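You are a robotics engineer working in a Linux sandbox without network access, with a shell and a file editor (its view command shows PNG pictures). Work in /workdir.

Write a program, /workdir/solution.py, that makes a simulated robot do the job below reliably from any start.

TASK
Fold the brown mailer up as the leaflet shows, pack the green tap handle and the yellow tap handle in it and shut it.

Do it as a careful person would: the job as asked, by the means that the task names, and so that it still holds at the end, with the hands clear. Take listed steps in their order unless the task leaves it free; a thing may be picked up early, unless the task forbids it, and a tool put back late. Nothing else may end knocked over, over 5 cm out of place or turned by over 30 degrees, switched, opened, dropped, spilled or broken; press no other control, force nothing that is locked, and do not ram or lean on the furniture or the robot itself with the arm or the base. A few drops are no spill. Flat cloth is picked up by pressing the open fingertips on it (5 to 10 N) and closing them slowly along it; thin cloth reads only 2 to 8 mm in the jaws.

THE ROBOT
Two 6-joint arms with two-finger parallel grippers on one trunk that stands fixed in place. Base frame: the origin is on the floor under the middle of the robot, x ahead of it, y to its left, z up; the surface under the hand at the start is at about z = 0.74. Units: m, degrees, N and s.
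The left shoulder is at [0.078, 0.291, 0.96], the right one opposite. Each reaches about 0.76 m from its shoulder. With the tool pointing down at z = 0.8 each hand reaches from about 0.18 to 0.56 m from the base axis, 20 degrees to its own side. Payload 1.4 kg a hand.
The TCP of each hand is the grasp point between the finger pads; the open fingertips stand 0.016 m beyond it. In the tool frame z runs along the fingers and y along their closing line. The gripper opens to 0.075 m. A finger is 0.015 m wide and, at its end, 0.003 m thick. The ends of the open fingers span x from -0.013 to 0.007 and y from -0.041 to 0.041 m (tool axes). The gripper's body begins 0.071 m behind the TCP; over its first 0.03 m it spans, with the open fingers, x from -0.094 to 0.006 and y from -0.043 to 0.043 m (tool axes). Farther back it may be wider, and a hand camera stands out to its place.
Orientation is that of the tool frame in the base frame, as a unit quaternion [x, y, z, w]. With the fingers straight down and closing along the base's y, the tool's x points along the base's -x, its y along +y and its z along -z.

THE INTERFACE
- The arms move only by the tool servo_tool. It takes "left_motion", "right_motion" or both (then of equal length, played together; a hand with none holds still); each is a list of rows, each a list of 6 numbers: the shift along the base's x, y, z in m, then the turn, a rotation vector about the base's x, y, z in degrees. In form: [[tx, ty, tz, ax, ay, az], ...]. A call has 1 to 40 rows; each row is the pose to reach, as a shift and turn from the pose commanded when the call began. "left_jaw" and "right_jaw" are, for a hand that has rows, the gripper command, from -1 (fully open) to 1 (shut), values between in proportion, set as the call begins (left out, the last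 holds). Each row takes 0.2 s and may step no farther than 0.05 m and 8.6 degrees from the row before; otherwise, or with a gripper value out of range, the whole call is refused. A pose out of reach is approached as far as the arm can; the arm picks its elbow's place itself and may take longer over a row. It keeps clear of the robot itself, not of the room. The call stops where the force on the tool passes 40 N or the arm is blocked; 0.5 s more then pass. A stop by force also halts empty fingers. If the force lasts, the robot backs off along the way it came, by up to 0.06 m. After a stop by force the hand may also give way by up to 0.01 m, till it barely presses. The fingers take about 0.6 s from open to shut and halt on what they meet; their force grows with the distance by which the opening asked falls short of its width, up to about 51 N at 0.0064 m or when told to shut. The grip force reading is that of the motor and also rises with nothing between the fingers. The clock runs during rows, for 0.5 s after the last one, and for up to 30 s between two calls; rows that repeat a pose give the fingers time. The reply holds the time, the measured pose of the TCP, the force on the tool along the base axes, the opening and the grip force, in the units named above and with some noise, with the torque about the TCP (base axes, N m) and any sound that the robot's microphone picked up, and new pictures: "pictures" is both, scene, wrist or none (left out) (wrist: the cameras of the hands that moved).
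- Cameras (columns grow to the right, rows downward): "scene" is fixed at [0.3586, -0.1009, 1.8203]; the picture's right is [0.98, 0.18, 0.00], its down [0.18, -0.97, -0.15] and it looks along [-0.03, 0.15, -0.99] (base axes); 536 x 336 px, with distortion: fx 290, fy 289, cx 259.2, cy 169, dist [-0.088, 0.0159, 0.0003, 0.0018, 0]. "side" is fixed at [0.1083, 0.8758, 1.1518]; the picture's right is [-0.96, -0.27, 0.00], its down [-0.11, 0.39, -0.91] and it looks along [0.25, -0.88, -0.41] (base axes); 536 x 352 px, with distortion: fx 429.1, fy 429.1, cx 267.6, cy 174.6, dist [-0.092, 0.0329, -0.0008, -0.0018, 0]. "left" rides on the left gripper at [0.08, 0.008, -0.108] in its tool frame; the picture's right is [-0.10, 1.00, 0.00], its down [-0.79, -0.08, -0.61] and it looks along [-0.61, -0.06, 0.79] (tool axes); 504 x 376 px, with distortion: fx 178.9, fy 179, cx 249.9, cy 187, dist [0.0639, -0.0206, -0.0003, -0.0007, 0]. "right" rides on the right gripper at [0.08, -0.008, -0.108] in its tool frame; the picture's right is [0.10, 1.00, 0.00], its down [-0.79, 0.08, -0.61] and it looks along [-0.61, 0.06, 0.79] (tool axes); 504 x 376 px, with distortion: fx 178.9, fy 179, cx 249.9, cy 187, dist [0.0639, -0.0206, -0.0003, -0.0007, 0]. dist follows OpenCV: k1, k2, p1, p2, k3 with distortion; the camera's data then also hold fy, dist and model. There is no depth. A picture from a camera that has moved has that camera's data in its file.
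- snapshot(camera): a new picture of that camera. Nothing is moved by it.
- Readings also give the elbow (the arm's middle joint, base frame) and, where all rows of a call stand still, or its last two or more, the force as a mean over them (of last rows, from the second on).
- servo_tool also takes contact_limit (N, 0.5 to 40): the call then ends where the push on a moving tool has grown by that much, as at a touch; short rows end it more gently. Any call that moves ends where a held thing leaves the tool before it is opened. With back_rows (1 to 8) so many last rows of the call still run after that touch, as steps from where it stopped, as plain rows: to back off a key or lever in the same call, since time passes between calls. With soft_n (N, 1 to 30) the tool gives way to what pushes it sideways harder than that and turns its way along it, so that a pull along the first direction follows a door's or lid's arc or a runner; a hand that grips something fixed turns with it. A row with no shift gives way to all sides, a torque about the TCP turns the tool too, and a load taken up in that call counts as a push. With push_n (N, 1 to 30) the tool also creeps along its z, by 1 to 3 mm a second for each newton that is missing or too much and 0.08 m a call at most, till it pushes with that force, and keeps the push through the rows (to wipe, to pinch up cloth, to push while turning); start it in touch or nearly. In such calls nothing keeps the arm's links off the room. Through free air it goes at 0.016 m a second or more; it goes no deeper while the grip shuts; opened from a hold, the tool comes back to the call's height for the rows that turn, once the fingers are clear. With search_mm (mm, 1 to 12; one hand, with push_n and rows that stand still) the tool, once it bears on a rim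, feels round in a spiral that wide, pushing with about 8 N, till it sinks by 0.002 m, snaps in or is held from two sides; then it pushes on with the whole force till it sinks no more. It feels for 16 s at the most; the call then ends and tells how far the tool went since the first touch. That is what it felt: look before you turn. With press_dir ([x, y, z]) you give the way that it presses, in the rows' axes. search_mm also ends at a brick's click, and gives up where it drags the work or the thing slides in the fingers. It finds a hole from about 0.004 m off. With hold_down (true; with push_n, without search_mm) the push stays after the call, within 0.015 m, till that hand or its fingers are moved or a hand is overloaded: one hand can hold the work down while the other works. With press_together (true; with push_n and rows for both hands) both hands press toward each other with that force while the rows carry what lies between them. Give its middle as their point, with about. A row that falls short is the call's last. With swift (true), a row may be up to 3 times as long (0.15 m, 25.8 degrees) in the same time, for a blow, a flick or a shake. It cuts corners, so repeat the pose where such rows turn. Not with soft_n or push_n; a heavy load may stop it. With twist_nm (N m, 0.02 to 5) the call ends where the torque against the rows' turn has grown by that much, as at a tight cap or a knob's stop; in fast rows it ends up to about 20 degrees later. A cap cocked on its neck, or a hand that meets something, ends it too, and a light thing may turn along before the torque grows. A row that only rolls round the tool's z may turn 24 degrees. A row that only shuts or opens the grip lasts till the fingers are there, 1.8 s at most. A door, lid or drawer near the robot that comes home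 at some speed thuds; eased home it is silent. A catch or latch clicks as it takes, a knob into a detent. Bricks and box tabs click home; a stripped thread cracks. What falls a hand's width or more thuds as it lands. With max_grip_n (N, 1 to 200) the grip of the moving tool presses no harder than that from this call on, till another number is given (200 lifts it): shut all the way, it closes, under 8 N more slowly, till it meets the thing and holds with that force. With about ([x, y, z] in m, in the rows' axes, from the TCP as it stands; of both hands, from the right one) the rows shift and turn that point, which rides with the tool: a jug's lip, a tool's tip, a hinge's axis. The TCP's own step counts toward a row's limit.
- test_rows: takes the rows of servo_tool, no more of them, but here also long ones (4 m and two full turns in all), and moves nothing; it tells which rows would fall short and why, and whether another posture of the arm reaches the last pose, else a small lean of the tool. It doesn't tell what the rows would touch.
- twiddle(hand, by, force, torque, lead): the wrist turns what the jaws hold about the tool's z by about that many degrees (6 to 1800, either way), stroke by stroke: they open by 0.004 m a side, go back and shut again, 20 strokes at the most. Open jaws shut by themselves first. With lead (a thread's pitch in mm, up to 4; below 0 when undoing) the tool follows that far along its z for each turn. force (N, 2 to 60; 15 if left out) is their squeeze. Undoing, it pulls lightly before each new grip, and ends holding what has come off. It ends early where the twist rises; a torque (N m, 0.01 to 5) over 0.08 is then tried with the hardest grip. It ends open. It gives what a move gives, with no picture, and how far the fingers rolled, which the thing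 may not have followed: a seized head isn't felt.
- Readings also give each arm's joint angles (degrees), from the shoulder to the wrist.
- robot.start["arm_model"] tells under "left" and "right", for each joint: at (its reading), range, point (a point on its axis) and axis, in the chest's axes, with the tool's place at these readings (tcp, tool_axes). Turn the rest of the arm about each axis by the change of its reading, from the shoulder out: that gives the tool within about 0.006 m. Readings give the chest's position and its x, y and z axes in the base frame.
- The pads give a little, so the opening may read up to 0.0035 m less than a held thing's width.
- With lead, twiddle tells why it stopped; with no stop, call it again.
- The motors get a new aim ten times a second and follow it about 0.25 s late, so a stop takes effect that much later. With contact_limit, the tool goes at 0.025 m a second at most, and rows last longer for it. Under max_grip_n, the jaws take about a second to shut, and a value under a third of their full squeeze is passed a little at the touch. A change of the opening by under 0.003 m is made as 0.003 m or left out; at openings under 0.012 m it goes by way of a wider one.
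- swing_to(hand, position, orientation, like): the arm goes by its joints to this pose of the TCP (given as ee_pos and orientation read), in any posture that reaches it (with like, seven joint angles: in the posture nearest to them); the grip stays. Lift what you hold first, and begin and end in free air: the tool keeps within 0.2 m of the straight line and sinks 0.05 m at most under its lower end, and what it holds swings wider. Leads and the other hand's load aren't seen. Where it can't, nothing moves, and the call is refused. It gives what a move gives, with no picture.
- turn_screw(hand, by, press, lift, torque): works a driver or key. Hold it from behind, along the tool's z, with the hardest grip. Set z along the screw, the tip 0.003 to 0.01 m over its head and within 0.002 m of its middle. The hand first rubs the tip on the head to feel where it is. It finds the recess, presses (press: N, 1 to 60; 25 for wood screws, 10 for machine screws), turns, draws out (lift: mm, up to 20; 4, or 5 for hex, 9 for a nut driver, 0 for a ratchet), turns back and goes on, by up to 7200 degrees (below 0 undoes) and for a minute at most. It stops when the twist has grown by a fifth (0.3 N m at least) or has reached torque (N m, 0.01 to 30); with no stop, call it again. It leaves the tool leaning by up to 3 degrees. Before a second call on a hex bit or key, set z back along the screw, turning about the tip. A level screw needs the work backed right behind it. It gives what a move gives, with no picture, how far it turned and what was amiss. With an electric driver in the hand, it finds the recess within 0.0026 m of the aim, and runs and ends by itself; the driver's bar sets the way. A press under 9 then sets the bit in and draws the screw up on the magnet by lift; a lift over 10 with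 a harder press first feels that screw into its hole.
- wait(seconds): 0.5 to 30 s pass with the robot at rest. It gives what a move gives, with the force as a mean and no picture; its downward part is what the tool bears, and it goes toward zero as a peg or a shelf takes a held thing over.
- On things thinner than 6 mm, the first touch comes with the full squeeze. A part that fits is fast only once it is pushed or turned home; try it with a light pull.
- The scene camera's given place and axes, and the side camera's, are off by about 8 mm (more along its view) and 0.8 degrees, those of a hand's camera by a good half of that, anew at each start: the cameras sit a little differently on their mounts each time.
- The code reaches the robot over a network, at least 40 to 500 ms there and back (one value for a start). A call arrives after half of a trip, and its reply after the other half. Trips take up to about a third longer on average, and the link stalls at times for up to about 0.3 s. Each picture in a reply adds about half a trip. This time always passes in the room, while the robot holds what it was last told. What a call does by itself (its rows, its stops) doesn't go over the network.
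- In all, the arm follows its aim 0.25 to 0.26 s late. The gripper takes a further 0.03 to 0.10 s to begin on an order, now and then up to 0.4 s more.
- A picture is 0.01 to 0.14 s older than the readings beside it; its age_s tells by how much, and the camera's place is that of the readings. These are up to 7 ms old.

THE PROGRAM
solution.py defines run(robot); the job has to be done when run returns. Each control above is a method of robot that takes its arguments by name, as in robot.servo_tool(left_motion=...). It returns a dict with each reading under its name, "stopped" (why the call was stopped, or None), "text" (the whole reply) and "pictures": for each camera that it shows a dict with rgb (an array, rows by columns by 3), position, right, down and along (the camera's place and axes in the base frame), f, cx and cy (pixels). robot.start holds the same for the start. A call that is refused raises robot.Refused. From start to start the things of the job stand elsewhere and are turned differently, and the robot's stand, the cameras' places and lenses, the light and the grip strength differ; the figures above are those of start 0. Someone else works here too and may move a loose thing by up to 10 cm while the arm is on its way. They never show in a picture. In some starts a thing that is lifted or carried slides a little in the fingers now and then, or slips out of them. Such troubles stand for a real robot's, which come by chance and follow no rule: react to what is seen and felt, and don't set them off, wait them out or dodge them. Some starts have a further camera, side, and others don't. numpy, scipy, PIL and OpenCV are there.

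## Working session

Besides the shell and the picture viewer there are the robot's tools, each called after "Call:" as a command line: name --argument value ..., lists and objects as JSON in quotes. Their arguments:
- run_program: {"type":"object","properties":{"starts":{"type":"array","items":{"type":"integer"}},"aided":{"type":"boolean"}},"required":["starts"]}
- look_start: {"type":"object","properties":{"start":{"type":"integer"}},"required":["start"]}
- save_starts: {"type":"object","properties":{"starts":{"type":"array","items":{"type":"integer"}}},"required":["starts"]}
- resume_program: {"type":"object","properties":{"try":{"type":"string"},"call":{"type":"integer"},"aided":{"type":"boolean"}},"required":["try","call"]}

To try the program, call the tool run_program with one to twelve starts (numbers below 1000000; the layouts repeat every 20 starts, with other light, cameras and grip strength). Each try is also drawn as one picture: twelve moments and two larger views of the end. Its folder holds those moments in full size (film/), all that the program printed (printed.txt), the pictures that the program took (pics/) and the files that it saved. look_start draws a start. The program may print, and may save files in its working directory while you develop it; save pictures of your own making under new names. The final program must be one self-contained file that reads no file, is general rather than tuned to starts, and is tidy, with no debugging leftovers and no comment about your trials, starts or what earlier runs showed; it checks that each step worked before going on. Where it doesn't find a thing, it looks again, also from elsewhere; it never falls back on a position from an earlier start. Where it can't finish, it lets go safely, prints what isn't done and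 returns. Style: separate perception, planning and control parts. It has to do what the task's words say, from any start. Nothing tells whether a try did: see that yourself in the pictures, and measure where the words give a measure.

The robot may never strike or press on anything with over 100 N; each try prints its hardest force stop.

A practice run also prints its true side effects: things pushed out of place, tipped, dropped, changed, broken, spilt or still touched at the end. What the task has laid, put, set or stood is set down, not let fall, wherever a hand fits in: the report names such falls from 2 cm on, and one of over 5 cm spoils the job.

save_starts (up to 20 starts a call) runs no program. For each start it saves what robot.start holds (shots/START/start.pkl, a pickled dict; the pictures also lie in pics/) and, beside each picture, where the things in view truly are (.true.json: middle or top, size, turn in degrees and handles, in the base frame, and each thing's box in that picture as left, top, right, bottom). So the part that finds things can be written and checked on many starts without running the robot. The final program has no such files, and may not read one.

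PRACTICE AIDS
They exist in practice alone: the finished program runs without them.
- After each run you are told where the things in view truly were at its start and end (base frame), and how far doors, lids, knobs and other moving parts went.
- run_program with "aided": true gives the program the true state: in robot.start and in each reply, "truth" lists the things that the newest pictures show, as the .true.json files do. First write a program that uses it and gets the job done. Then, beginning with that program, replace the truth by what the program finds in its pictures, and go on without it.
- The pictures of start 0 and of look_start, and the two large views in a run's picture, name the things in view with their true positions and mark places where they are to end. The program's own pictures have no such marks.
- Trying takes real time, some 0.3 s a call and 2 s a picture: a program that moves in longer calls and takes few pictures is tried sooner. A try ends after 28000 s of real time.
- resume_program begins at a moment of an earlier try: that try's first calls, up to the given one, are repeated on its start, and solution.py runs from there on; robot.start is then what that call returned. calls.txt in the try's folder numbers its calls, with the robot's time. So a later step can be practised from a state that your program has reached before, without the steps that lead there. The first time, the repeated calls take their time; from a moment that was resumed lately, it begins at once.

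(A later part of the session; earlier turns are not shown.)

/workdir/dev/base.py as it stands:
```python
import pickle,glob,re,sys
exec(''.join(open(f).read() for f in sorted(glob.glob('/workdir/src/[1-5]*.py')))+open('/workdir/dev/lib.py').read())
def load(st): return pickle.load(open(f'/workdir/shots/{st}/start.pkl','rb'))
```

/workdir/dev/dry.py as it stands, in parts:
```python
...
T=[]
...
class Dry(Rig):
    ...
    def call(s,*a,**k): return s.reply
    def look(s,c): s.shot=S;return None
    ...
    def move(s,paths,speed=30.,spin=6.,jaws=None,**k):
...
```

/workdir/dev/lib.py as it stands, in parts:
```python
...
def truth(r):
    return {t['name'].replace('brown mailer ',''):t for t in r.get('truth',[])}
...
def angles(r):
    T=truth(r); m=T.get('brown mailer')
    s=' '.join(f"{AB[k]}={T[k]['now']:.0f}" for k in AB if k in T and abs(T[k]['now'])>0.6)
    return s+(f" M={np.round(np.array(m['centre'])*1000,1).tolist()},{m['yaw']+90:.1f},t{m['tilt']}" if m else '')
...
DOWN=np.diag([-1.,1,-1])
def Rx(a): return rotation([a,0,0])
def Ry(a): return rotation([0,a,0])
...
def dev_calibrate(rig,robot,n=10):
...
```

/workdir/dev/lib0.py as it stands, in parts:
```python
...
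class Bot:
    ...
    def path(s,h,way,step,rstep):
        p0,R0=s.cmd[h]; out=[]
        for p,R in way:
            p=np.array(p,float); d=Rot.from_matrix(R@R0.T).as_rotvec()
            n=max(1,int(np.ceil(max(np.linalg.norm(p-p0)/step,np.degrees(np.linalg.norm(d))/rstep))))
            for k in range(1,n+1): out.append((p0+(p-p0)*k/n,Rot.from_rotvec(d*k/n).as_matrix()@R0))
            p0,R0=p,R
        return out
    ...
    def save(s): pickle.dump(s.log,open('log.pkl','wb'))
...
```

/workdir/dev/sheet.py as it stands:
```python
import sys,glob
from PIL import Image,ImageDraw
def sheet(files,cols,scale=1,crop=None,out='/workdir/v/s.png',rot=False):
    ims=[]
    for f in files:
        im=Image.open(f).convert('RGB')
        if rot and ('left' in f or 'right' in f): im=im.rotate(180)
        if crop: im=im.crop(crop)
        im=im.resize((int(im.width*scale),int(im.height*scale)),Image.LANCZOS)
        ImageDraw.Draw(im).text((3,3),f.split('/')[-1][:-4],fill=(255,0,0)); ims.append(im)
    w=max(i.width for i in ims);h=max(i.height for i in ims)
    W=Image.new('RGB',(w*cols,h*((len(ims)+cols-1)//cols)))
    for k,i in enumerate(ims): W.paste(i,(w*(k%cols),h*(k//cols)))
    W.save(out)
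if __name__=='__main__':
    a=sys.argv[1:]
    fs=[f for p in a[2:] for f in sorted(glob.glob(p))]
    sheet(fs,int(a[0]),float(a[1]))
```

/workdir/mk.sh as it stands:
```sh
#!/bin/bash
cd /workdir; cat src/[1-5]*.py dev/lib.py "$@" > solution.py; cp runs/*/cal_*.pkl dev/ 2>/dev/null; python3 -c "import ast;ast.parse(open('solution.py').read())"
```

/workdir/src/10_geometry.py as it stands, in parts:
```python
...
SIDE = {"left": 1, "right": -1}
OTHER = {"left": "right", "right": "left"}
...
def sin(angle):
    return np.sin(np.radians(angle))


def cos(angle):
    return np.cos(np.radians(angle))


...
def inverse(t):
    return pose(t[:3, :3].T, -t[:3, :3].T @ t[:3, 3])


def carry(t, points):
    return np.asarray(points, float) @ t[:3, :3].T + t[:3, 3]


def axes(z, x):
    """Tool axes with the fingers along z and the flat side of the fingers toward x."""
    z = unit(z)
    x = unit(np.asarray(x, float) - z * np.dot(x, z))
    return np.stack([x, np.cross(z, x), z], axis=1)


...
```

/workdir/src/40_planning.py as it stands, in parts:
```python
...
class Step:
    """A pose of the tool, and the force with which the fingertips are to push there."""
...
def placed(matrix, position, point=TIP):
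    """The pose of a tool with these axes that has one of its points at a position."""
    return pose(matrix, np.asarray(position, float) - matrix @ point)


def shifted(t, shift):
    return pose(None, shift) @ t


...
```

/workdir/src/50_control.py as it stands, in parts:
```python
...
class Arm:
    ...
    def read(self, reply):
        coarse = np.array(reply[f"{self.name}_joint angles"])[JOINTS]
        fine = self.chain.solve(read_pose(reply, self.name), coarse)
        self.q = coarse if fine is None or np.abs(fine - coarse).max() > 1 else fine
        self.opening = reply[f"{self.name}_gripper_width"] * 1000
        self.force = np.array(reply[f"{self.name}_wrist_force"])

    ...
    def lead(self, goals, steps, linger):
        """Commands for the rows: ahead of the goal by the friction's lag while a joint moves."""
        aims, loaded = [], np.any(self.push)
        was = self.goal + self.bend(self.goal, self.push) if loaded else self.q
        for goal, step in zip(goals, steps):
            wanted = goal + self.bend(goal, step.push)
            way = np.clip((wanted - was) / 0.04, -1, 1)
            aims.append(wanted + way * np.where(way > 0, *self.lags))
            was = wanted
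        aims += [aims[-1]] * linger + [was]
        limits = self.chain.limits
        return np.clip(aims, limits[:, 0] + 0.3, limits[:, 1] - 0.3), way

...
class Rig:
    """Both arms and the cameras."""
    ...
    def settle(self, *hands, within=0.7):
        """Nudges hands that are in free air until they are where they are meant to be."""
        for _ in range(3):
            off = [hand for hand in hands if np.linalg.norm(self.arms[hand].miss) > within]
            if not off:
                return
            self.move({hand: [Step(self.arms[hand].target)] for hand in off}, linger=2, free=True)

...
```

```bash
cd /workdir; cat > dev/e9.py <<'EOF'
def run(robot):
    rig=Rig(robot); M=dev_calibrate(rig,robot)
    L,R=rig.arms['left'],rig.arms['right']
    def W(F): return M[:3,:3]@np.array(F,float)
    OH=axes([0,sin(40),-cos(40)],[0,-1,0])
    rig.move({'right':[M@placed(OH,[60,0,60]),M@placed(OH,[60,0,12])]},free=True,jaws={'right':75}); rig.settle('right')
    rig.move({'right':[M@placed(OH,[60,0,4]),Step(M@placed(OH,[60,0,4]),[0,0,-20])]},speed=3)
    O=axes([0,0,-1],[-1,0,0]); lead=np.array([1.5,-2.3,16])
    def P(v,z,F=(0,0,0)): return Step(M@placed(Rx(-np.clip((128-v)*0.6,0,30))@O,[74,v,z],lead),W(F))
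    def where(): return carry(inverse(M)@L.pose,lead).round(1)
    def ear(label):
        rig.look('left'); T=truth(rig.shot); print(label,angles(rig.shot),where(),L.force.round()); return T['left back ear']['now']+30*hasattr(rig,'dry')
    rig.move({'left':[P(170,60),P(152,12)]},free=True,jaws={'left':0}); rig.settle('left')
    rig.move({'left':[P(152,0),P(152,0,(0,0,-2))]},speed=3); z0=where()[2]
    def arc(t,F=10): return P(99.9+45*cos(t),z0+45*sin(t),(0,-F*cos(t),-F*sin(t)))
    def push(t):
        if t<=90: return P(101.4+46*cos(t),max(z0+1,46*sin(t)-12))
        return P(99.9+36*cos(t)+1.5*sin(t),1.5+36*sin(t)-1.5*cos(t))
    now=0
    for goal in(20,35,50,70,90,105,120,135,150):
        if now<8:
            rig.move({'left':[P(152,10),P(152,z0,(0,0,-2))]},speed=6)
            rig.move({'left':[P(142,z0,(0,-2,-2)),P(144,z0,(0,-10,-3))]},speed=3); print('pushed',where(),L.force)
            rig.move({'left':[arc(t) for t in np.linspace(0,goal,goal//5+1)[1:]]},speed=6); a=ear(f'arc{goal}')
            rig.move({'left':[arc(goal,0),P(99.9+65*cos(goal),65*sin(goal)),P(165,40)]},speed=8)
            if a<3 and goal>40: break
        else:
            rig.move({'left':[Step(shifted(push(now).pose,W([0,12,0])))]},speed=15)
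            rig.move({'left':[push(t) for t in np.linspace(now,goal,10)]},speed=6); ear(f'push{goal}')
            rig.move({'left':[push(t) for t in np.linspace(goal,min(goal,90),6)]+[P(160,30)]},speed=10)
        now=ear('  released')
    rig.call('wait',seconds=20); ear('waited')
EOF
cd dev; python3 dry.py 14 e9.py 2>&1 | grep -E '^line|Error|Trouble' | head -30; cd ..; ./mk.sh dev/e9.py
```

```text
(no output)
```

Call:
run_program --starts '[14]' --aided true

```text
start 14: the program ran to its end; ended at 142 s after 61 calls; force stops 0; side effects: handle box is still touched; handle box back is still touched; picture: runs/022_start14/film.png
truly, at the start (base frame, m): brown mailer middle [0.44, -0.005, 0.741], turned -91.0 degrees; green tap handle middle [0.519, 0.356, 0.749], turned -148.0 degrees; brown mailer inside top [0.444, -0.005, 0.743], turned -91.0 degrees; yellow tap handle middle [0.611, -0.375, 0.749], turned 21.0 degrees; brown mailer left front ear middle [0.361, 0.119, 0.741], turned to -0.0 degrees (shut 90.0, open 0.0); brown mailer front wall middle [0.358, -0.003, 0.741], turned to 0.0 degrees (shut 90.0, open 0.0); brown mailer left outer wall middle [0.442, 0.129, 0.741], turned to -0.0 degrees (shut 90.0, open 0.0); brown mailer left wall top middle [0.443, 0.163, 0.741], turned to -0.0 degrees (shut 90.0, open 0.0); brown mailer left inner wall middle [0.443, 0.196, 0.741], turned to -0.0 degrees (shut 90.0, open 0.0); brown mailer left back ear middle [0.522, 0.116, 0.741], turned to 0.0 degrees (shut 90.0, open 0.0); brown mailer back wall middle [0.522, -0.006, 0.741], turned to -0.0 degrees (shut 90.0, open 0.0); brown mailer right front ear middle [0.357, -0.126, 0.741], turned to -0.0 degrees (shut 90.0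, open 0.0); brown mailer right outer wall middle [0.437, -0.139, 0.741], turned to -0.0 degrees (shut 90.0, open 0.0); brown mailer left lid wing middle [0.604, 0.107, 0.741], turned to 0.0 degrees (shut 90.0, open 0.0); brown mailer right wall top middle [0.437, -0.173, 0.741], turned to -0.0 degrees (shut 90.0, open 0.0); brown mailer lid middle [0.602, -0.008, 0.741], turned to -0.0 degrees (shut 90.0, open 0.0)
truly, at the end (base frame, m): brown mailer middle [0.44, -0.004, 0.741], turned -91.0 degrees; green tap handle middle [0.519, 0.356, 0.749], turned -148.0 degrees; brown mailer inside top [0.444, -0.005, 0.743], turned -91.0 degrees; yellow tap handle middle [0.611, -0.375, 0.749], turned 21.0 degrees; brown mailer back wall middle [0.522, -0.006, 0.741], turned to -0.0 degrees (shut 90.0, open 0.0); brown mailer left back ear middle [0.523, 0.116, 0.746], turned to 12.5 degrees (shut 90.0, open 0.0); brown mailer left wall top middle [0.443, 0.163, 0.742], turned to -0.0 degrees (shut 90.0, open 0.0); brown mailer left outer wall middle [0.442, 0.13, 0.741], turned to 0.0 degrees (shut 90.0, open 0.0); brown mailer left inner wall middle [0.444, 0.196, 0.742], turned to -0.0 degrees (shut 90.0, open 0.0); brown mailer lid middle [0.602, -0.007, 0.741], turned to 0.0 degrees (shut 90.0, open 0.0); brown mailer left lid wing middle [0.604, 0.107, 0.742], turned to 0.1 degrees (shut 90.0, open 0.0); brown mailer right back ear middle [0.518, -0.128, 0.742], turned to 0.1 degrees (shut 90.0, open 0.0); brown mailer right outer wall middle [0.438, -0.138, 0.742], turned to 0.0 degrees (shut 90.0, open 0.0); brown mailer front wall middle [0.358, -0.003, 0.741], turned to -0.0 degrees (shut 90.0, open 0.0); brown mailer right lid wing middle [0.601, -0.122,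 0.742], turned to 0.1 degrees (shut 90.0, open 0.0); brown mailer left front ear middle [0.362, 0.119, 0.741], turned to 0.0 degrees (shut 90.0, open 0.0)
truly, parts that move: brown mailer left front ear turns from 90 (shut) to 0 (open) degrees: -0 at the start, -0 to -0 on the way, 0 at the end; brown mailer front wall turns from 90 (shut) to 0 (open) degrees: 0 at the start, 0 to 0 on the way, -0 at the end; brown mailer left outer wall turns from 90 (shut) to 0 (open) degrees: -0 at the start, -0 to -0 on the way, 0 at the end; brown mailer left wall top turns from 90 (shut) to 0 (open) degrees: -0 at the start, -0 to -0 on the way, -0 at the end; brown mailer left inner wall turns from 90 (shut) to 0 (open) degrees: -0 at the start, -0 to -0 on the way, -0 at the end; brown mailer left back ear turns from 90 (shut) to 0 (open) degrees: 0 at the start, 0 to 18.1 on the way, 12.5 at the end; brown mailer back wall turns from 90 (shut) to 0 (open) degrees: -0 at the start, -0 to -0 on the way, -0 at the end; brown mailer right front ear turns from 90 (shut) to 0 (open) degrees: -0 at the start, -0 to -0 on the way, 0 at the end
pushed [ 69.1 140.7  -1. ] [-0.1  7.4  3.5]
arc20 Lbe=6 M=[440.0, -5.0, 741.0],-1.0,t0 [ 69.5 140.7   4.7] [-0.  7.  2.]
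  released  M=[440.0, -5.0, 741.0],-1.0,t0 [ 74.  165.   40.5] [-1.  1. -1.]
pushed [ 73.2 140.3  -0.8] [10.1  4.   4.2]
arc35 Lbe=18 M=[440.0, -5.0, 741.0],-1.0,t0 [ 73.2 138.7  13.5] [-2.  9.  1.]
  released Lbe=4 M=[440.0, -5.0, 741.0],-1.0,t0 [ 72.6 166.4  38.8] [-1. -1.  0.]
pushed [ 72.4 141.1  -1.1] [-2.8 10.   2. ]
arc50 Lbe=16 M=[440.0, -5.0, 741.0],-1.0,t0 [ 73.1 139.7   9.9] [8. 5. 1.]
  released Lbe=10 M=[440.0, -5.0, 741.0],-1.0,t0 [ 69.6 167.   32.9] [ 2. -1.  0.]
push70 Lbe=10 M=[440.0, -5.0, 741.0],-1.0,t0 [ 72.6 116.7  29.8] [ 6. -2.  0.]
  released Lbe=10 M=[440.0, -5.0, 741.0],-1.0,t0 [ 70.6 160.9  28.8] [ 3. -0.  1.]
push90 Lbe=11 M=[440.0, -5.0, 741.0],-1.0,t0 [ 71.9 101.5  30.8] [ 2. -1.  0.]
  released Lbe=11 M=[440.0, -5.0, 741.0],-1.0,t0 [ 74.6 159.4  34.7] [-5.  1.  0.]
push105 Lbe=12 M=[440.0, -5.0, 741.0],-1.0,t0 [73.5 91.2 34.7] [ 3. -0. -0.]
  released Lbe=12 M=[440.0, -5.0, 741.0],-1.0,t0 [ 75.3 159.3  34.9] [-1.  1.  1.]
push120 Lbe=12 M=[440.0, -5.0, 741.0],-1.0,t0 [72.5 83.7 31.3] [ 1. -0. -0.]
  released Lbe=12 M=[440.0, -5.0, 741.0],-1.0,t0 [ 77.  157.8  35.2] [ 3. -1.  1.]
push135 Lbe=13 M=[440.0, -5.0, 741.0],-1.0,t0 [73.4 75.1 30. ] [ 6. -2. -1.]
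  released Lbe=13 M=[440.0, -5.0, 741.0],-1.0,t0 [ 75.6 159.2  33.5] [ 4. -1.  2.]
push150 Lbe=12 M=[440.0, -5.0, 741.0],-1.0,t0 [75.2 72.7 19.8] [3. 0. 1.]
  released Lbe=12 M=[440.0, -5.0, 741.0],-1.0,t0 [ 73.5 159.   33.4] [ 4. -1.  1.]
waited Lbe=12 M=[440.0, -4.0, 741.0],-1.0,t0 [ 72.6 159.3  32.5] [ 2. -1.  0.]
```

```bash
cd /workdir; cat > dev/e9.py <<'EOF'
def run(robot):
    rig=Rig(robot); M=dev_calibrate(rig,robot)
    L,R=rig.arms['left'],rig.arms['right']
    def W(F): return M[:3,:3]@np.array(F,float)
    OH=axes([0,sin(40),-cos(40)],[0,-1,0])
    rig.move({'right':[M@placed(OH,[60,0,60]),M@placed(OH,[60,0,12])]},free=True,jaws={'right':75}); rig.settle('right')
    rig.move({'right':[M@placed(OH,[60,0,4]),Step(M@placed(OH,[60,0,4]),[0,0,-15])]},speed=3)
    O=axes([0,0,-1],[-1,0,0]); lead=np.array([1.5,-2.3,16])
    def P(v,z,F=(0,0,0),tilt=0): return Step(M@placed(Rx(-tilt)@O,[74,v,z],lead),W(F))
    def where(): return carry(inverse(M)@L.pose,lead).round(1)
    def ear(label):
        rig.look('left'); T=truth(rig.shot); print(label,angles(rig.shot).split('M=')[0],where(),L.force.round()); return T['left back ear']['now']+30*hasattr(rig,'dry')
    rig.move({'left':[P(170,60),P(152,12)]},free=True,jaws={'left':0}); rig.settle('left')
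    rig.move({'left':[P(152,0),P(152,0,(0,0,-2))]},speed=3); z0=where()[2]
    def arc(t,F=5): return P(99.9+43*cos(t),z0+45*sin(t),(0,-F,0))
    def push(t): return P(99.9+34*cos(t)+1.5*sin(t),max(z0+3,1.5+34*sin(t)-1.5*cos(t)),tilt=50)
    rig.move({'left':[P(142,z0,(0,-2,-2)),P(143,z0,(0,-6,-2))]},speed=3); print('pushed',where(),L.force)
    rig.move({'left':[arc(t) for t in np.linspace(0,30,7)[1:]]},speed=6); a=ear('arc')
    rig.move({'left':[P(142,z0+26),P(155,35)]},speed=8); now=ear('  released')
    if now<10: return
    for goal in(50,70,90,105,120,135,150):
        t0=max(now-25,0)
        rig.move({'left':[P(165,30,tilt=50),P(160,max(z0+3,34*sin(t0)),tilt=50)]},speed=15)
        rig.move({'left':[push(t) for t in np.linspace(t0,goal,10)]},speed=6); ear(f'push{goal}')
        rig.move({'left':[push(t) for t in np.linspace(goal,max(goal-60,20),6)]},speed=10)
        now=ear('  released')
    rig.call('wait',seconds=20); ear('waited')
EOF
cd dev; python3 dry.py 14 e9.py 2>&1 | grep -E '^line|Error|Trouble' | head -30; cd ..; ./mk.sh dev/e9.py
```

```text
(no output)
```

Call:
run_program --starts '[14]' --aided true

```text
start 14: the program ran to its end; ended at 31 s after 16 calls; force stops 0; side effects: handle box is still touched; handle box back is still touched; picture: runs/023_start14/film.png
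truly, at the start (base frame, m): brown mailer middle [0.44, -0.005, 0.741], turned -91.0 degrees; green tap handle middle [0.519, 0.356, 0.749], turned -148.0 degrees; brown mailer inside top [0.444, -0.005, 0.743], turned -91.0 degrees; yellow tap handle middle [0.611, -0.375, 0.749], turned 21.0 degrees; brown mailer left front ear middle [0.361, 0.119, 0.741], turned to -0.0 degrees (shut 90.0, open 0.0); brown mailer front wall middle [0.358, -0.003, 0.741], turned to 0.0 degrees (shut 90.0, open 0.0); brown mailer left outer wall middle [0.442, 0.129, 0.741], turned to -0.0 degrees (shut 90.0, open 0.0); brown mailer left wall top middle [0.443, 0.163, 0.741], turned to -0.0 degrees (shut 90.0, open 0.0); brown mailer left inner wall middle [0.443, 0.196, 0.741], turned to -0.0 degrees (shut 90.0, open 0.0); brown mailer left back ear middle [0.522, 0.116, 0.741], turned to 0.0 degrees (shut 90.0, open 0.0); brown mailer back wall middle [0.522, -0.006, 0.741], turned to -0.0 degrees (shut 90.0, open 0.0); brown mailer right front ear middle [0.357, -0.126, 0.741], turned to -0.0 degrees (shut 90.0, open 0.0); brown mailer right outer wall middle [0.437, -0.139, 0.741], turned to -0.0 degrees (shut 90.0, open 0.0); brown mailer left lid wing middle [0.604, 0.107, 0.741], turned to 0.0 degrees (shut 90.0, open 0.0); brown mailer right wall top middle [0.437, -0.173, 0.741], turned to -0.0 degrees (shut 90.0, open 0.0); brown mailer lid middle [0.602, -0.008, 0.741], turned to -0.0 degrees (shut 90.0, open 0.0)
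truly, at the end (base frame, m): brown mailer middle [0.44, -0.005, 0.741], turned -91.0 degrees; green tap handle middle [0.519, 0.356, 0.749], turned -148.0 degrees; brown mailer inside top [0.444, -0.005, 0.743], turned -91.0 degrees; yellow tap handle middle [0.611, -0.375, 0.749], turned 21.0 degrees; brown mailer back wall middle [0.522, -0.006, 0.741], turned to -0.0 degrees (shut 90.0, open 0.0); brown mailer left back ear middle [0.523, 0.116, 0.745], turned to 7.9 degrees (shut 90.0, open 0.0); brown mailer left wall top middle [0.443, 0.163, 0.742], turned to -0.0 degrees (shut 90.0, open 0.0); brown mailer left outer wall middle [0.442, 0.129, 0.741], turned to 0.0 degrees (shut 90.0, open 0.0); brown mailer left inner wall middle [0.443, 0.196, 0.742], turned to -0.0 degrees (shut 90.0, open 0.0); brown mailer lid middle [0.602, -0.008, 0.741], turned to 0.0 degrees (shut 90.0, open 0.0); brown mailer left lid wing middle [0.604, 0.107, 0.742], turned to 0.0 degrees (shut 90.0, open 0.0); brown mailer right back ear middle [0.518, -0.129, 0.742], turned to 0.1 degrees (shut 90.0, open 0.0); brown mailer right outer wall middle [0.437, -0.139, 0.741], turned to 0.0 degrees (shut 90.0, open 0.0); brown mailer front wall middle [0.358, -0.003, 0.742], turned to -0.0 degrees (shut 90.0, open 0.0); brown mailer right lid wing middle [0.6, -0.122, 0.742], turned to 0.0 degrees (shut 90.0, open 0.0); brown mailer left front ear middle [0.361, 0.119, 0.742], turned to 0.0 degrees (shut 90.0, open 0.0)
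truly, parts that move: brown mailer left front ear turns from 90 (shut) to 0 (open) degrees: -0 at the start, -0 to -0 on the way, 0 at the end; brown mailer front wall turns from 90 (shut) to 0 (open) degrees: 0 at the start, 0 to 0 on the way, -0 at the end; brown mailer left outer wall turns from 90 (shut) to 0 (open) degrees: -0 at the start, -0 to -0 on the way, 0 at the end; brown mailer left wall top turns from 90 (shut) to 0 (open) degrees: -0 at the start, -0 to -0 on the way, -0 at the end; brown mailer left inner wall turns from 90 (shut) to 0 (open) degrees: -0 at the start, -0 to -0 on the way, -0 at the end; brown mailer left back ear turns from 90 (shut) to 0 (open) degrees: 0 at the start, 0 to 7.9 on the way, 7.9 at the end; brown mailer back wall turns from 90 (shut) to 0 (open) degrees: -0 at the start, -0 to -0 on the way, -0 at the end; brown mailer right front ear turns from 90 (shut) to 0 (open) degrees: -0 at the start, -0 to -0 on the way, 0 at the end
pushed [ 73.7 142.2  -0.8] [7.  2.9 1.8]
arc Lbe=8  [ 70.4 114.4  21.1] [ 5. -3.  0.]
  released Lbe=8  [ 71.  155.1  33.3] [ 6. -3. -0.]
```

```bash
cd /workdir; cat > dev/e9.py <<'EOF'
def run(robot):
    rig=Rig(robot); M=dev_calibrate(rig,robot)
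    def W(F): return M[:3,:3]@np.array(F,float)
    def trial(h,fb,F,jaw,tilt0,stepwise,more):
        s=SIDE[h];o=OTHER[h];A=rig.arms[h];e=1 if fb=='back' else -1
        OH=axes([0,s*sin(40),-cos(40)],[0,-s,0])
        rig.move({o:[M@placed(OH,[e*60,0,70]),M@placed(OH,[e*60,0,12])]},free=True,jaws={o:75}); rig.settle(o)
        rig.move({o:[M@placed(OH,[e*60,0,4]),Step(M@placed(OH,[e*60,0,4]),[0,0,-15])]},speed=3)
        O=axes([0,0,-1],[-1,0,0]); lead=np.array([1.5,s*(37.5 if jaw else -2.3),16])
        def P(v,z,F=(0,0,0),tilt=tilt0): return Step(M@placed(Rx(-s*tilt)@O,[e*76,s*v,z],lead),W(np.array(F)*[1,s,1]))
        def where(): return carry(inverse(M)@A.pose,lead).round(1)
        def ear(label):
            rig.look(h); a=truth(rig.shot)[f'{h} {fb} ear']['now']; print(f'{label}={a:.0f}',where()[1:],A.force[1:].round(),end='; '); return a+30*hasattr(rig,'dry')
        print('\n',h,fb,F,jaw,tilt0)
        rig.move({h:[P(170,70),P(152,12)]},free=True,jaws={h:jaw}); rig.settle(h)
        rig.move({h:[P(152,0),P(152,0,(0,0,-2))]},speed=3); z0=where()[2]
        def arc(t): return P(99.9+43*cos(t),z0+45*sin(t),(0,-F*(1-t/60),0))
        rig.move({h:[P(141,z0,(0,-2,-2)),P(143,z0,(0,-F,-3))]},speed=3); ear('pushed')
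        if stepwise:
            for t in range(5,31,5): rig.move({h:[arc(t)]},speed=6); ear(f'a{t}')
        else: rig.move({h:[arc(t) for t in range(5,31,5)]},speed=6); ear('arc')
        w=where(); rig.move({h:[P(s*w[1]+3,w[2]+2),P(s*w[1]+15,w[2]+10)]},speed=8); now=ear('rel')
        if more and now>7:
            lead=np.array([1.5,-s*2.3,16]); rig.move({h:[P(175,60,tilt=50)]},jaws={h:0})
            def push(t): return P(99.9+32*cos(t)+1.5*sin(t),max(z0+2,1.5+32*sin(t)-1.5*cos(t)),tilt=50)
            for goal in more:
                t0=max(now-25,0)
                rig.move({h:[P(165,30,tilt=50),P(160,max(z0+2,32*sin(t0)),tilt=50)]},speed=10); rig.settle(h)
                rig.move({h:[push(t0)]},speed=3)
                rig.move({h:[push(t) for t in np.linspace(t0,goal,10)]},speed=6); ear(f'push{goal}')
                rig.move({h:[push(t) for t in np.linspace(goal,max(goal-50,10),6)]},speed=10)
                now=ear('rel')
            rig.call('wait',seconds=15); ear('waited')
        rig.move({h:[P(170,80),M@placed(DOWN,[-30,s*330,130])],o:[M@placed(OH,[e*60,0,4]),M@placed(OH,[e*60,0,80]),M@placed(DOWN,[-30,-s*330,130])]})
    trial('left','front',9,75,8,1,None)
    trial('right','front',9,0,0,1,(50,90,130))
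    trial('left','back',9,75,8,0,(70,110,150))
    trial('right','back',9,0,-8,0,(90,120))
EOF
cd dev; python3 dry.py 14 e9.py 2>&1 | grep -oE 'line .*|Error.*|Trouble.*' | head -30; cd ..; ./mk.sh dev/e9.py
```

```text
line [38, 15] ['right'] arms 83 trunk 148 low 60 joint 3
line 43, in <module>
line 38, in run
line 18, in trial
line 13, in ear
Error: 'right back ear'
```

```bash
cd /workdir; sed -i "s/truth(rig.shot)\[f'{h} {fb} ear'\]\['now'\]/truth(rig.shot).get(f'{h} {fb} ear',{'now':-99})['now']/; s/9,0,-8,0/9,0,-4,0/" dev/e9.py; cd dev; python3 dry.py 14 e9.py 2>&1 | grep -oE 'line .*|Error.*|Trouble.*' | head -30; cd ..; ./mk.sh dev/e9.py
```

```text
(no output)
```

Call:
run_program --starts '[14]' --aided true

```text
start 14: the program ran to its end; ended at 153 s after 86 calls; force stops 0; side effects: none; picture: runs/024_start14/film.png
truly, at the start (base frame, m): brown mailer middle [0.44, -0.005, 0.741], turned -91.0 degrees; green tap handle middle [0.519, 0.356, 0.749], turned -148.0 degrees; brown mailer inside top [0.444, -0.005, 0.743], turned -91.0 degrees; yellow tap handle middle [0.611, -0.375, 0.749], turned 21.0 degrees; brown mailer left front ear middle [0.361, 0.119, 0.741], turned to -0.0 degrees (shut 90.0, open 0.0); brown mailer front wall middle [0.358, -0.003, 0.741], turned to 0.0 degrees (shut 90.0, open 0.0); brown mailer left outer wall middle [0.442, 0.129, 0.741], turned to -0.0 degrees (shut 90.0, open 0.0); brown mailer left wall top middle [0.443, 0.163, 0.741], turned to -0.0 degrees (shut 90.0, open 0.0); brown mailer left inner wall middle [0.443, 0.196, 0.741], turned to -0.0 degrees (shut 90.0, open 0.0); brown mailer left back ear middle [0.522, 0.116, 0.741], turned to 0.0 degrees (shut 90.0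, open 0.0); brown mailer back wall middle [0.522, -0.006, 0.741], turned to -0.0 degrees (shut 90.0, open 0.0); brown mailer right front ear middle [0.357, -0.126, 0.741], turned to -0.0 degrees (shut 90.0, open 0.0); brown mailer right outer wall middle [0.437, -0.139, 0.741], turned to -0.0 degrees (shut 90.0, open 0.0); brown mailer left lid wing middle [0.604, 0.107, 0.741], turned to 0.0 degrees (shut 90.0, open 0.0); brown mailer right wall top middle [0.437, -0.173, 0.741], turned to -0.0 degrees (shut 90.0, open 0.0); brown mailer lid middle [0.602, -0.008, 0.741], turned to -0.0 degrees (shut 90.0, open 0.0)
truly, at the end (base frame, m): brown mailer middle [0.443, -0.005, 0.742], turned -91.0 degrees; green tap handle middle [0.519, 0.356, 0.749], turned -148.0 degrees; brown mailer inside top [0.447, -0.005, 0.743], turned -91.0 degrees; yellow tap handle middle [0.611, -0.375, 0.749], turned 21.0 degrees; brown mailer left inner wall middle [0.447, 0.196, 0.742], turned to -0.0 degrees (shut 90.0, open 0.0); brown mailer right inner wall middle [0.439, -0.206, 0.742], turned to -0.0 degrees (shut 90.0, open 0.0); brown mailer left wall top middle [0.446, 0.163, 0.742], turned to -0.0 degrees (shut 90.0, open 0.0); brown mailer right wall top middle [0.44, -0.173, 0.742], turned to -0.0 degrees (shut 90.0, open 0.0); brown mailer left outer wall middle [0.446, 0.129, 0.742], turned to 0.0 degrees (shut 90.0, open 0.0); brown mailer right outer wall middle [0.441, -0.139, 0.742], turned to 0.0 degrees (shut 90.0, open 0.0); brown mailer left front ear middle [0.365, 0.119, 0.745], turned to 9.0 degrees (shut 90.0, open 0.0); brown mailer right front ear middle [0.36, -0.126, 0.742], turned to 0.0 degrees (shut 90.0, open 0.0); brown mailer left back ear middle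 [0.526, 0.116, 0.743], turned to 2.8 degrees (shut 90.0, open 0.0); brown mailer right back ear middle [0.521, -0.129, 0.742], turned to 0.1 degrees (shut 90.0, open 0.0); brown mailer left lid wing middle [0.608, 0.106, 0.742], turned to 0.1 degrees (shut 90.0, open 0.0); brown mailer right lid wing middle [0.603, -0.122, 0.742], turned to 0.1 degrees (shut 90.0, open 0.0)
truly, parts that move: brown mailer left front ear turns from 90 (shut) to 0 (open) degrees: -0 at the start, -0 to 28.6 on the way, 9 at the end; brown mailer front wall turns from 90 (shut) to 0 (open) degrees: 0 at the start, 0 to 0 on the way, 0 at the end; brown mailer left outer wall turns from 90 (shut) to 0 (open) degrees: -0 at the start, -0 to -0 on the way, 0 at the end; brown mailer left wall top turns from 90 (shut) to 0 (open) degrees: -0 at the start, -0 to -0 on the way, -0 at the end; brown mailer left inner wall turns from 90 (shut) to 0 (open) degrees: -0 at the start, -0 to -0 on the way, -0 at the end; brown mailer left back ear turns from 90 (shut) to 0 (open) degrees: 0 at the start, 0 to 2.8 on the way, 2.8 at the end; brown mailer back wall turns from 90 (shut) to 0 (open) degrees: -0 at the start, -0 to 0.2 on the way, -0 at the end; brown mailer right front ear turns from 90 (shut) to 0 (open) degrees: -0 at the start, -0 to 8.8 on the way, 0 at the end

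 left front 9 75 8
pushed=-0 [143.   -0.1] [6. 2.]; a5=6 [143.2   4.8] [ 5. -1.]; a10=11 [143.    9.2] [ 3. -0.]; a15=13 [142.6  11.1] [ 4. -0.]; a20=16 [142.1  13. ] [ 4. -1.]; a25=23 [140.8  19.1] [ 4. -1.]; a30=29 [139.1  22.8] [2. 1.]; rel=9 [153.   33.1] [-0.  0.]; 
 right front 9 0 0
pushed=2 [-143.2   -1.1] [-7.  1.]; a5=6 [-142.6    3.4] [-6.  1.]; a10=9 [-142.7    5.9] [-5.  0.]; a15=0 [-122.8   13.6] [-0. -1.]; a20=0 [-120.    17.2] [ 0. -1.]; a25=0 [-120.9   18.9] [ 1. -0.]; a30=0 [-119.9   24.2] [-1. -0.]; rel=0 [-133.3   34.8] [0. 2.]; 
 left back 9 75 8
pushed=0 [140.6  -0.6] [6. 1.]; arc=3 [118.3  27.2] [0. 1.]; rel=3 [131.8  34.1] [-0. -0.]; 
 right back 9 0 -4
pushed=0 [-141.7   -3.2] [-6.  1.]; arc=0 [-123.3   16.7] [1. 0.]; rel=0 [-138.4   23.8] [1. 0.];
```

```bash
cd /workdir; ls runs/024_start14/pics | grep png | tr '\n' ' '; python3 - <<'EOF'
import sys,glob;sys.path.insert(0,'dev')
from sheet import sheet
from PIL import Image
fs=sorted(glob.glob('runs/024_start14/pics/*.png'))
L=[f for f in fs if 'left' in f and not '000' in f][:8];R=[f for f in fs if 'right' in f and not '000' in f][:4]
sheet(L,4,4,(150,125,240,205),'v/a.png');sheet(R,4,4,(215,125,305,205),'v/b.png')
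a,b=Image.open('v/a.png'),Image.open('v/b.png');W=Image.new('RGB',(a.width,a.height+b.height));W.paste(a);W.paste(b,(0,a.height));W.save('v/s.png')
EOF
```

```text
000_left.png 000_right.png 000_scene.png 000_side.png 014_left.png 016_left.png 019_left.png 021_left.png 023_left.png 025_left.png 028_left.png 030_left.png 046_right.png 048_right.png 051_right.png 053_right.png 055_right.png 057_right.png 060_right.png 062_right.png 080_left.png 082_left.png 084_left.png 101_right.png 103_right.png 105_right.png 
```

View /workdir/v/s.png

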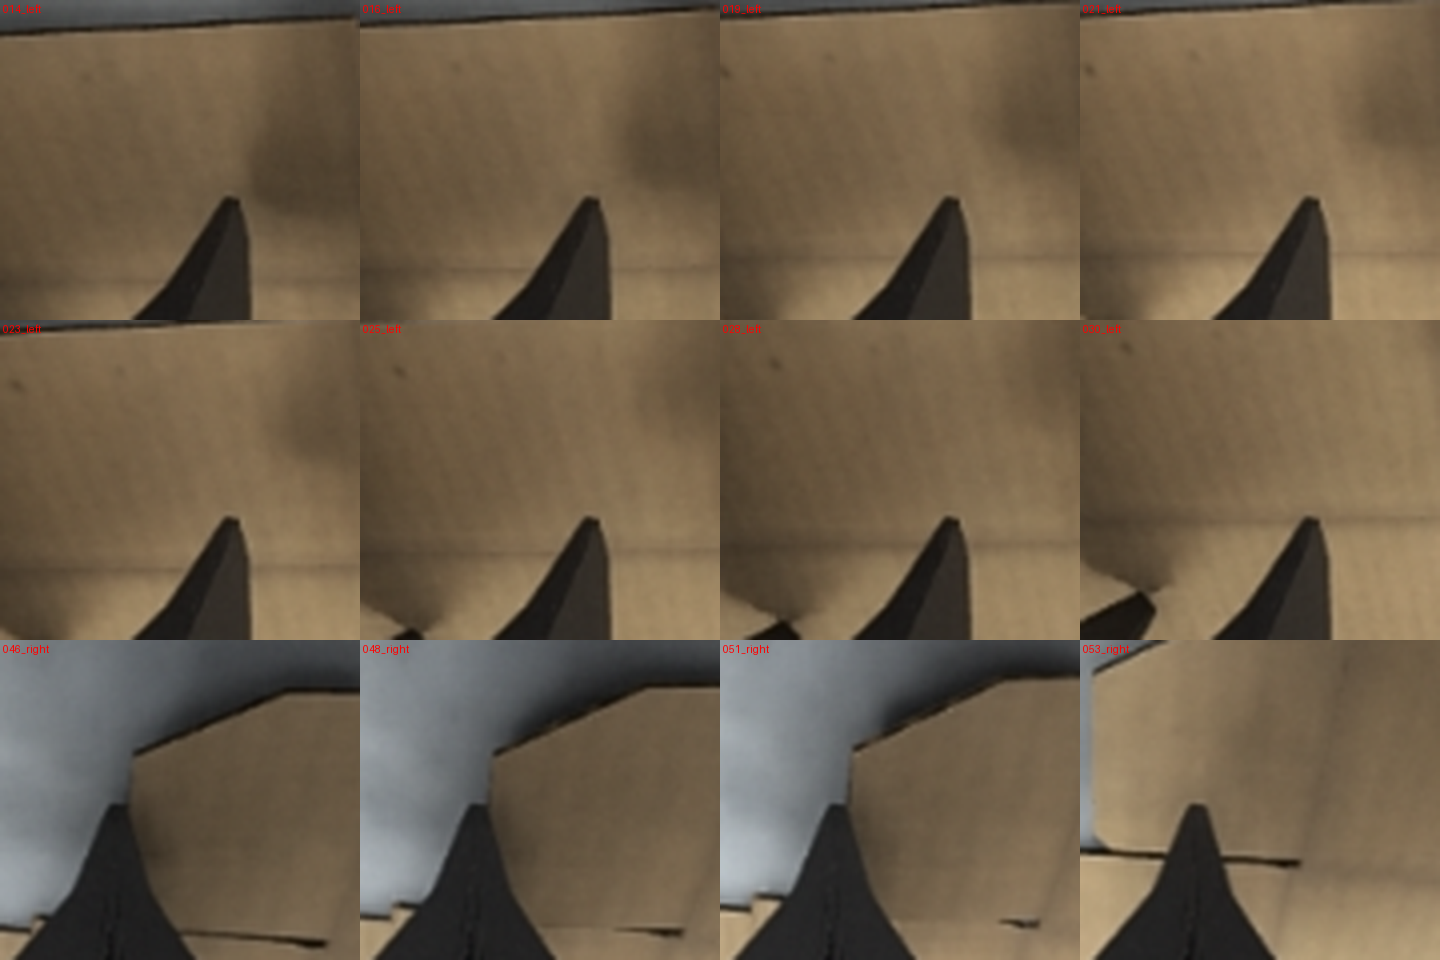

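```bash
cd /workdir; python3 - <<'EOF'
s=open('src/50_control.py').read()
a=s.index("        aims, loaded = [], np.any(self.push)"); b=s.index("        limits = self.chain.limits")
s=s[:a]+'''        aims, bend = [], self.bend(self.goal, self.push)
        was = self.goal if np.any(self.push) else self.q
        for goal, step in zip(goals, steps):
            more = self.bend(goal, step.push) - bend
            bend = bend + more
            way = np.clip((goal - was) / 0.04 + np.clip(more / 0.1, -1, 1), -1, 1)
            aims.append(goal + bend + way * np.where(way > 0, *self.lags))
            was = goal
        aims += [aims[-1]] * linger + [was + bend]
'''+s[b:]
open('src/50_control.py','w').write(s)
s=open('dev/e9.py').read()
s=s.replace("(0,-F*(1-t/60),0)","(0,-F*(1-t/100),0)").replace("range(5,31,5)","range(4,41,4)").replace("speed=6); ear('arc')","speed=2); ear('arc')").replace("where()[1:],A.force[1:].round()","where()")
a=s.index("    trial('left','front'")
s=s[:a]+'''    trial('left','front',10,75,8,0,(50,90,130))
    trial('right','front',10,75,20,0,(70,110,150))
    trial('left','back',7,75,20,0,(90,120))
    trial('right','back',10,75,8,0,(140,))
'''
open('dev/e9.py','w').write(s)
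EOF
cd dev; python3 dry.py 14 e9.py 2>&1 | grep -oE 'line .*|Error.*|Trouble.*' | head -30; cd ..; ./mk.sh dev/e9.py
```

```text
(no output)
```

Call:
run_program --starts '[14]' --aided true

```text
start 14: the program ran to its end; ended at 306 s after 130 calls; force stops 0; side effects: none; picture: runs/025_start14/film.png
truly, at the start (base frame, m): brown mailer middle [0.44, -0.005, 0.741], turned -91.0 degrees; green tap handle middle [0.519, 0.356, 0.749], turned -148.0 degrees; brown mailer inside top [0.444, -0.005, 0.743], turned -91.0 degrees; yellow tap handle middle [0.611, -0.375, 0.749], turned 21.0 degrees; brown mailer left front ear middle [0.361, 0.119, 0.741], turned to -0.0 degrees (shut 90.0, open 0.0); brown mailer front wall middle [0.358, -0.003, 0.741], turned to 0.0 degrees (shut 90.0, open 0.0); brown mailer left outer wall middle [0.442, 0.129, 0.741], turned to -0.0 degrees (shut 90.0, open 0.0); brown mailer left wall top middle [0.443, 0.163, 0.741], turned to -0.0 degrees (shut 90.0, open 0.0); brown mailer left inner wall middle [0.443, 0.196, 0.741], turned to -0.0 degrees (shut 90.0, open 0.0); brown mailer left back ear middle [0.522, 0.116, 0.741], turned to 0.0 degrees (shut 90.0, open 0.0); brown mailer back wall middle [0.522, -0.006, 0.741], turned to -0.0 degrees (shut 90.0, open 0.0); brown mailer right front ear middle [0.357, -0.126, 0.741], turned to -0.0 degrees (shut 90.0, open 0.0); brown mailer right outer wall middle [0.437, -0.139, 0.741], turned to -0.0 degrees (shut 90.0, open 0.0); brown mailer left lid wing middle [0.604, 0.107, 0.741], turned to 0.0 degrees (shut 90.0, open 0.0); brown mailer right wall top middle [0.437, -0.173, 0.741], turned to -0.0 degrees (shut 90.0, open 0.0); brown mailer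 lid middle [0.602, -0.008, 0.741], turned to -0.0 degrees (shut 90.0, open 0.0)
truly, at the end (base frame, m): brown mailer middle [0.442, -0.005, 0.742], turned -91.0 degrees; green tap handle middle [0.519, 0.356, 0.749], turned -148.0 degrees; brown mailer inside top [0.446, -0.005, 0.743], turned -91.0 degrees; yellow tap handle middle [0.611, -0.375, 0.749], turned 21.0 degrees; brown mailer left inner wall middle [0.446, 0.195, 0.742], turned to -0.0 degrees (shut 90.0, open 0.0); brown mailer right inner wall middle [0.439, -0.206, 0.742], turned to -0.0 degrees (shut 90.0, open 0.0); brown mailer left wall top middle [0.446, 0.163, 0.742], turned to -0.0 degrees (shut 90.0, open 0.0); brown mailer right wall top middle [0.439, -0.173, 0.742], turned to -0.0 degrees (shut 90.0, open 0.0); brown mailer left outer wall middle [0.445, 0.129, 0.742], turned to 0.0 degrees (shut 90.0, open 0.0); brown mailer right outer wall middle [0.44, -0.139, 0.742], turned to 0.0 degrees (shut 90.0, open 0.0); brown mailer left front ear middle [0.364, 0.106, 0.762], turned to 65.1 degrees (shut 90.0, open 0.0); brown mailer right front ear middle [0.36, -0.126, 0.743], turned to 4.8 degrees (shut 90.0, open 0.0); brown mailer left back ear middle [0.525, 0.106, 0.76], turned to 55.9 degrees (shut 90.0, open 0.0); brown mailer right back ear middle [0.521, -0.115, 0.762], turned to 67.2 degrees (shut 90.0, open 0.0); brown mailer left lid wing middle [0.607, 0.106, 0.742], turned to 0.1 degrees (shut 90.0, open 0.0); brown mailer right lid wing middle [0.603, -0.123, 0.742], turned to 0.1 degrees (shut 90.0, open 0.0)
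truly, parts that move: brown mailer left front ear turns from 90 (shut) to 0 (open) degrees: -0 at the start, -0 to 124.6 on the way, 65.1 at the end; brown mailer front wall turns from 90 (shut) to 0 (open) degrees: 0 at the start, 0 to 0.2 on the way, -0 at the end; brown mailer left outer wall turns from 90 (shut) to 0 (open) degrees: -0 at the start, -0 to -0 on the way, 0 at the end; brown mailer left wall top turns from 90 (shut) to 0 (open) degrees: -0 at the start, -0 to -0 on the way, -0 at the end; brown mailer left inner wall turns from 90 (shut) to 0 (open) degrees: -0 at the start, -0 to -0 on the way, -0 at the end; brown mailer left back ear turns from 90 (shut) to 0 (open) degrees: 0 at the start, 0 to 108.2 on the way, 55.9 at the end; brown mailer back wall turns from 90 (shut) to 0 (open) degrees: -0 at the start, -0 to -0 on the way, -0 at the end; brown mailer right front ear turns from 90 (shut) to 0 (open) degrees: -0 at the start, -0 to 4.8 on the way, 4.8 at the end

 left front 10 75 8
pushed=-0 [-77.7 143.   -0.4]; arc=43 [-77.1 132.1  32.6]; rel=18 [-79.5 146.5  41. ]; push50=44 [-76.7 124.4  21.4]; rel=23 [-74.4 132.4   3.4]; push90=81 [-76.6 104.   29.2]; rel=44 [-76.  125.4  19.4]; push130=125 [-78.6  83.5  24.5]; rel=82 [-75.1 105.6  31.8]; waited=81 [-75.6 105.9  31.5]; 
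 right front 10 75 20
pushed=0 [ -76.3 -142.8   -1.4]; arc=5 [ -72.  -115.9   31.5]; rel=5 [ -75.6 -129.8   43.1]; 
 left back 7 75 20
pushed=0 [ 74.6 141.6  -0.5]; arc=35 [ 75.3 134.5  27.3]; rel=13 [ 75.1 148.9  34.6]; push90=70 [ 75.8 107.1  25.7]; rel=45 [ 78.  126.   21.3]; push120=108 [73.9 89.9 25.7]; rel=71 [ 75.6 112.5  32.1]; waited=70 [ 75.8 112.7  31.9]; 
 right back 10 75 8
pushed=2 [  74.3 -141.    -1.1]; arc=50 [  75.6 -127.1   34. ]; rel=22 [  72.6 -145.7   39.8]; push140=127 [ 77.  -79.8  24.1]; rel=92 [  77.3 -101.    29.6]; waited=91 [  75.1 -100.9   28.9];
```

```bash
cd /workdir; cat > dev/e10.py <<'EOF'
def run(robot):
    rig=Rig(robot); M=dev_calibrate(rig,robot); L,R=rig.arms['left'],rig.arms['right']
    def W(F): return M[:3,:3]@np.array(F,float)
    def see(label,h='right'):
        rig.look(h); print(label,angles(rig.shot),where(),rig.arms[h].force.round()); return truth(rig.shot).get('front wall',{'now':-99})['now']+30*hasattr(rig,'dry')
    OH=axes([0,-sin(42),-cos(42)],[0,1,0])
    def hold(u,v):
        rig.move({'left':[M@placed(OH,[u,v,50]),M@placed(OH,[u,v,12])]},free=True,jaws={'left':75}); rig.settle('left')
        rig.move({'left':[M@placed(OH,[u,v,4]),Step(M@placed(OH,[u,v,4]),[0,0,-20])]},speed=3)
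    def unhold(): t=L.target; rig.move({'left':[t,shifted(t,[0,0,40])]},speed=15)
    hold(8,5)
    O=axes([0,0,-1],[0,-1,0]); sg=-np.sign((O.T@[1,0,0])[1]); lead=np.array([5,37.5*sg,16]); V=-75
    def P(u,z,F=(0,0,0),tilt=7,lean=8): return Step(M@placed(Ry(-tilt)@Rx(lean)@O,[u,V,z],lead),W(F))
    def where(): return carry(inverse(M)@R.pose,lead).round(1)
    rig.move({'right':[P(-135,70),P(-119,12)]},free=True,jaws={'right':75}); rig.settle('right')
    rig.move({'right':[P(-119,0),P(-119,0,(0,0,-2))]},speed=3); z0=where()[2]
    rig.move({'right':[P(-107,z0,(2,0,-2)),P(-110,z0,(10,0,-3))]},speed=3); see('pushed')
    def arc(t): return P(-51.5-58.5*cos(t),z0+60*sin(t),(10*(1-t/100),0,0))
    rig.move({'right':[arc(t) for t in range(4,41,4)]},speed=2); see('arc')
    w=where(); rig.move({'right':[P(w[0]-3,w[2]+2),P(w[0]-20,w[2]+10)]},speed=8); now=see('rel')
    if now<7: return
    lead=np.array([5,-2.3*sg,16])
    def push(t): return P(-51.5-48*cos(t)-1.5*sin(t),max(z0+3,1.5+48*sin(t)-1.5*cos(t)),tilt=np.interp(t,[0,90,170],[45,20,0]),lean=np.interp(t,[0,90],[8,30]))
    rig.move({'right':[P(-140,50,tilt=45),P(-125,z0+3,tilt=45)]},jaws={'right':0},speed=15); rig.settle('right')
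    rig.move({'right':[push(0)]},speed=3)
    rig.move({'right':[push(t) for t in np.linspace(0,60,10)]},speed=6); see('push60')
    rig.move({'right':[push(t) for t in np.linspace(60,10,5)]},speed=10); see('  rel')
    unhold(); hold(65,5); last=10
    for goal,wait,F in((100,0,0),(100,20,0),(140,0,0),(170,0,0),(178,0,10),(178,20,20)):
        rig.move({'right':[push(t) for t in np.linspace(last,goal,12)]+[Step(push(goal).pose,[0,0,-F])]},speed=6)
        if wait: rig.call('wait',seconds=wait)
        see(f'push{goal},{wait},{F}'); last=0.58*(goal-12)-25
        rig.move({'right':[push(t) for t in np.linspace(goal,last,8)]},speed=10); see('  rel')
    rig.call('wait',seconds=20); see('waited'); rig.look('side')
EOF
cd dev; python3 dry.py 14 e10.py 2>&1 | grep -oE 'line .*|Error.*|Trouble.*' | head -30; cd ..; ./mk.sh dev/e10.py
```

```text
line [15] ['right'] arms 2 trunk 106 low 59 joint 30
line [16] ['right'] arms 1 trunk 108 low 47 joint 61
line [17] ['right'] arms 1 trunk 125 low 47 joint 64
line [19] ['right'] arms 1 trunk 131 low 48 joint 59
line [20] ['right'] arms 2 trunk 119 low 87 joint 55
line [24] ['right'] arms 23 trunk -36 low 23 joint 29
line [25] ['right'] arms 121 trunk -22 low 23 joint 32
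line [26] ['right'] arms 46 trunk -19 low 23 joint 30
line [27] ['right'] arms 46 trunk -9 low 32 joint 30
line [30] ['right'] arms 116 trunk -6 low 32 joint 30
line [30] ['right'] arms 10 trunk 55 low 54 joint 32
line [33] ['right'] arms 10 trunk 81 low 54 joint 35
line [30] ['right'] arms 7 trunk 81 low 47 joint 36
line [33] ['right'] arms 7 trunk 87 low 47 joint 36
line [30] ['right'] arms 7 trunk 88 low 47 joint 37
line [33] ['right'] arms 7 trunk 87 low 47 joint 36
```

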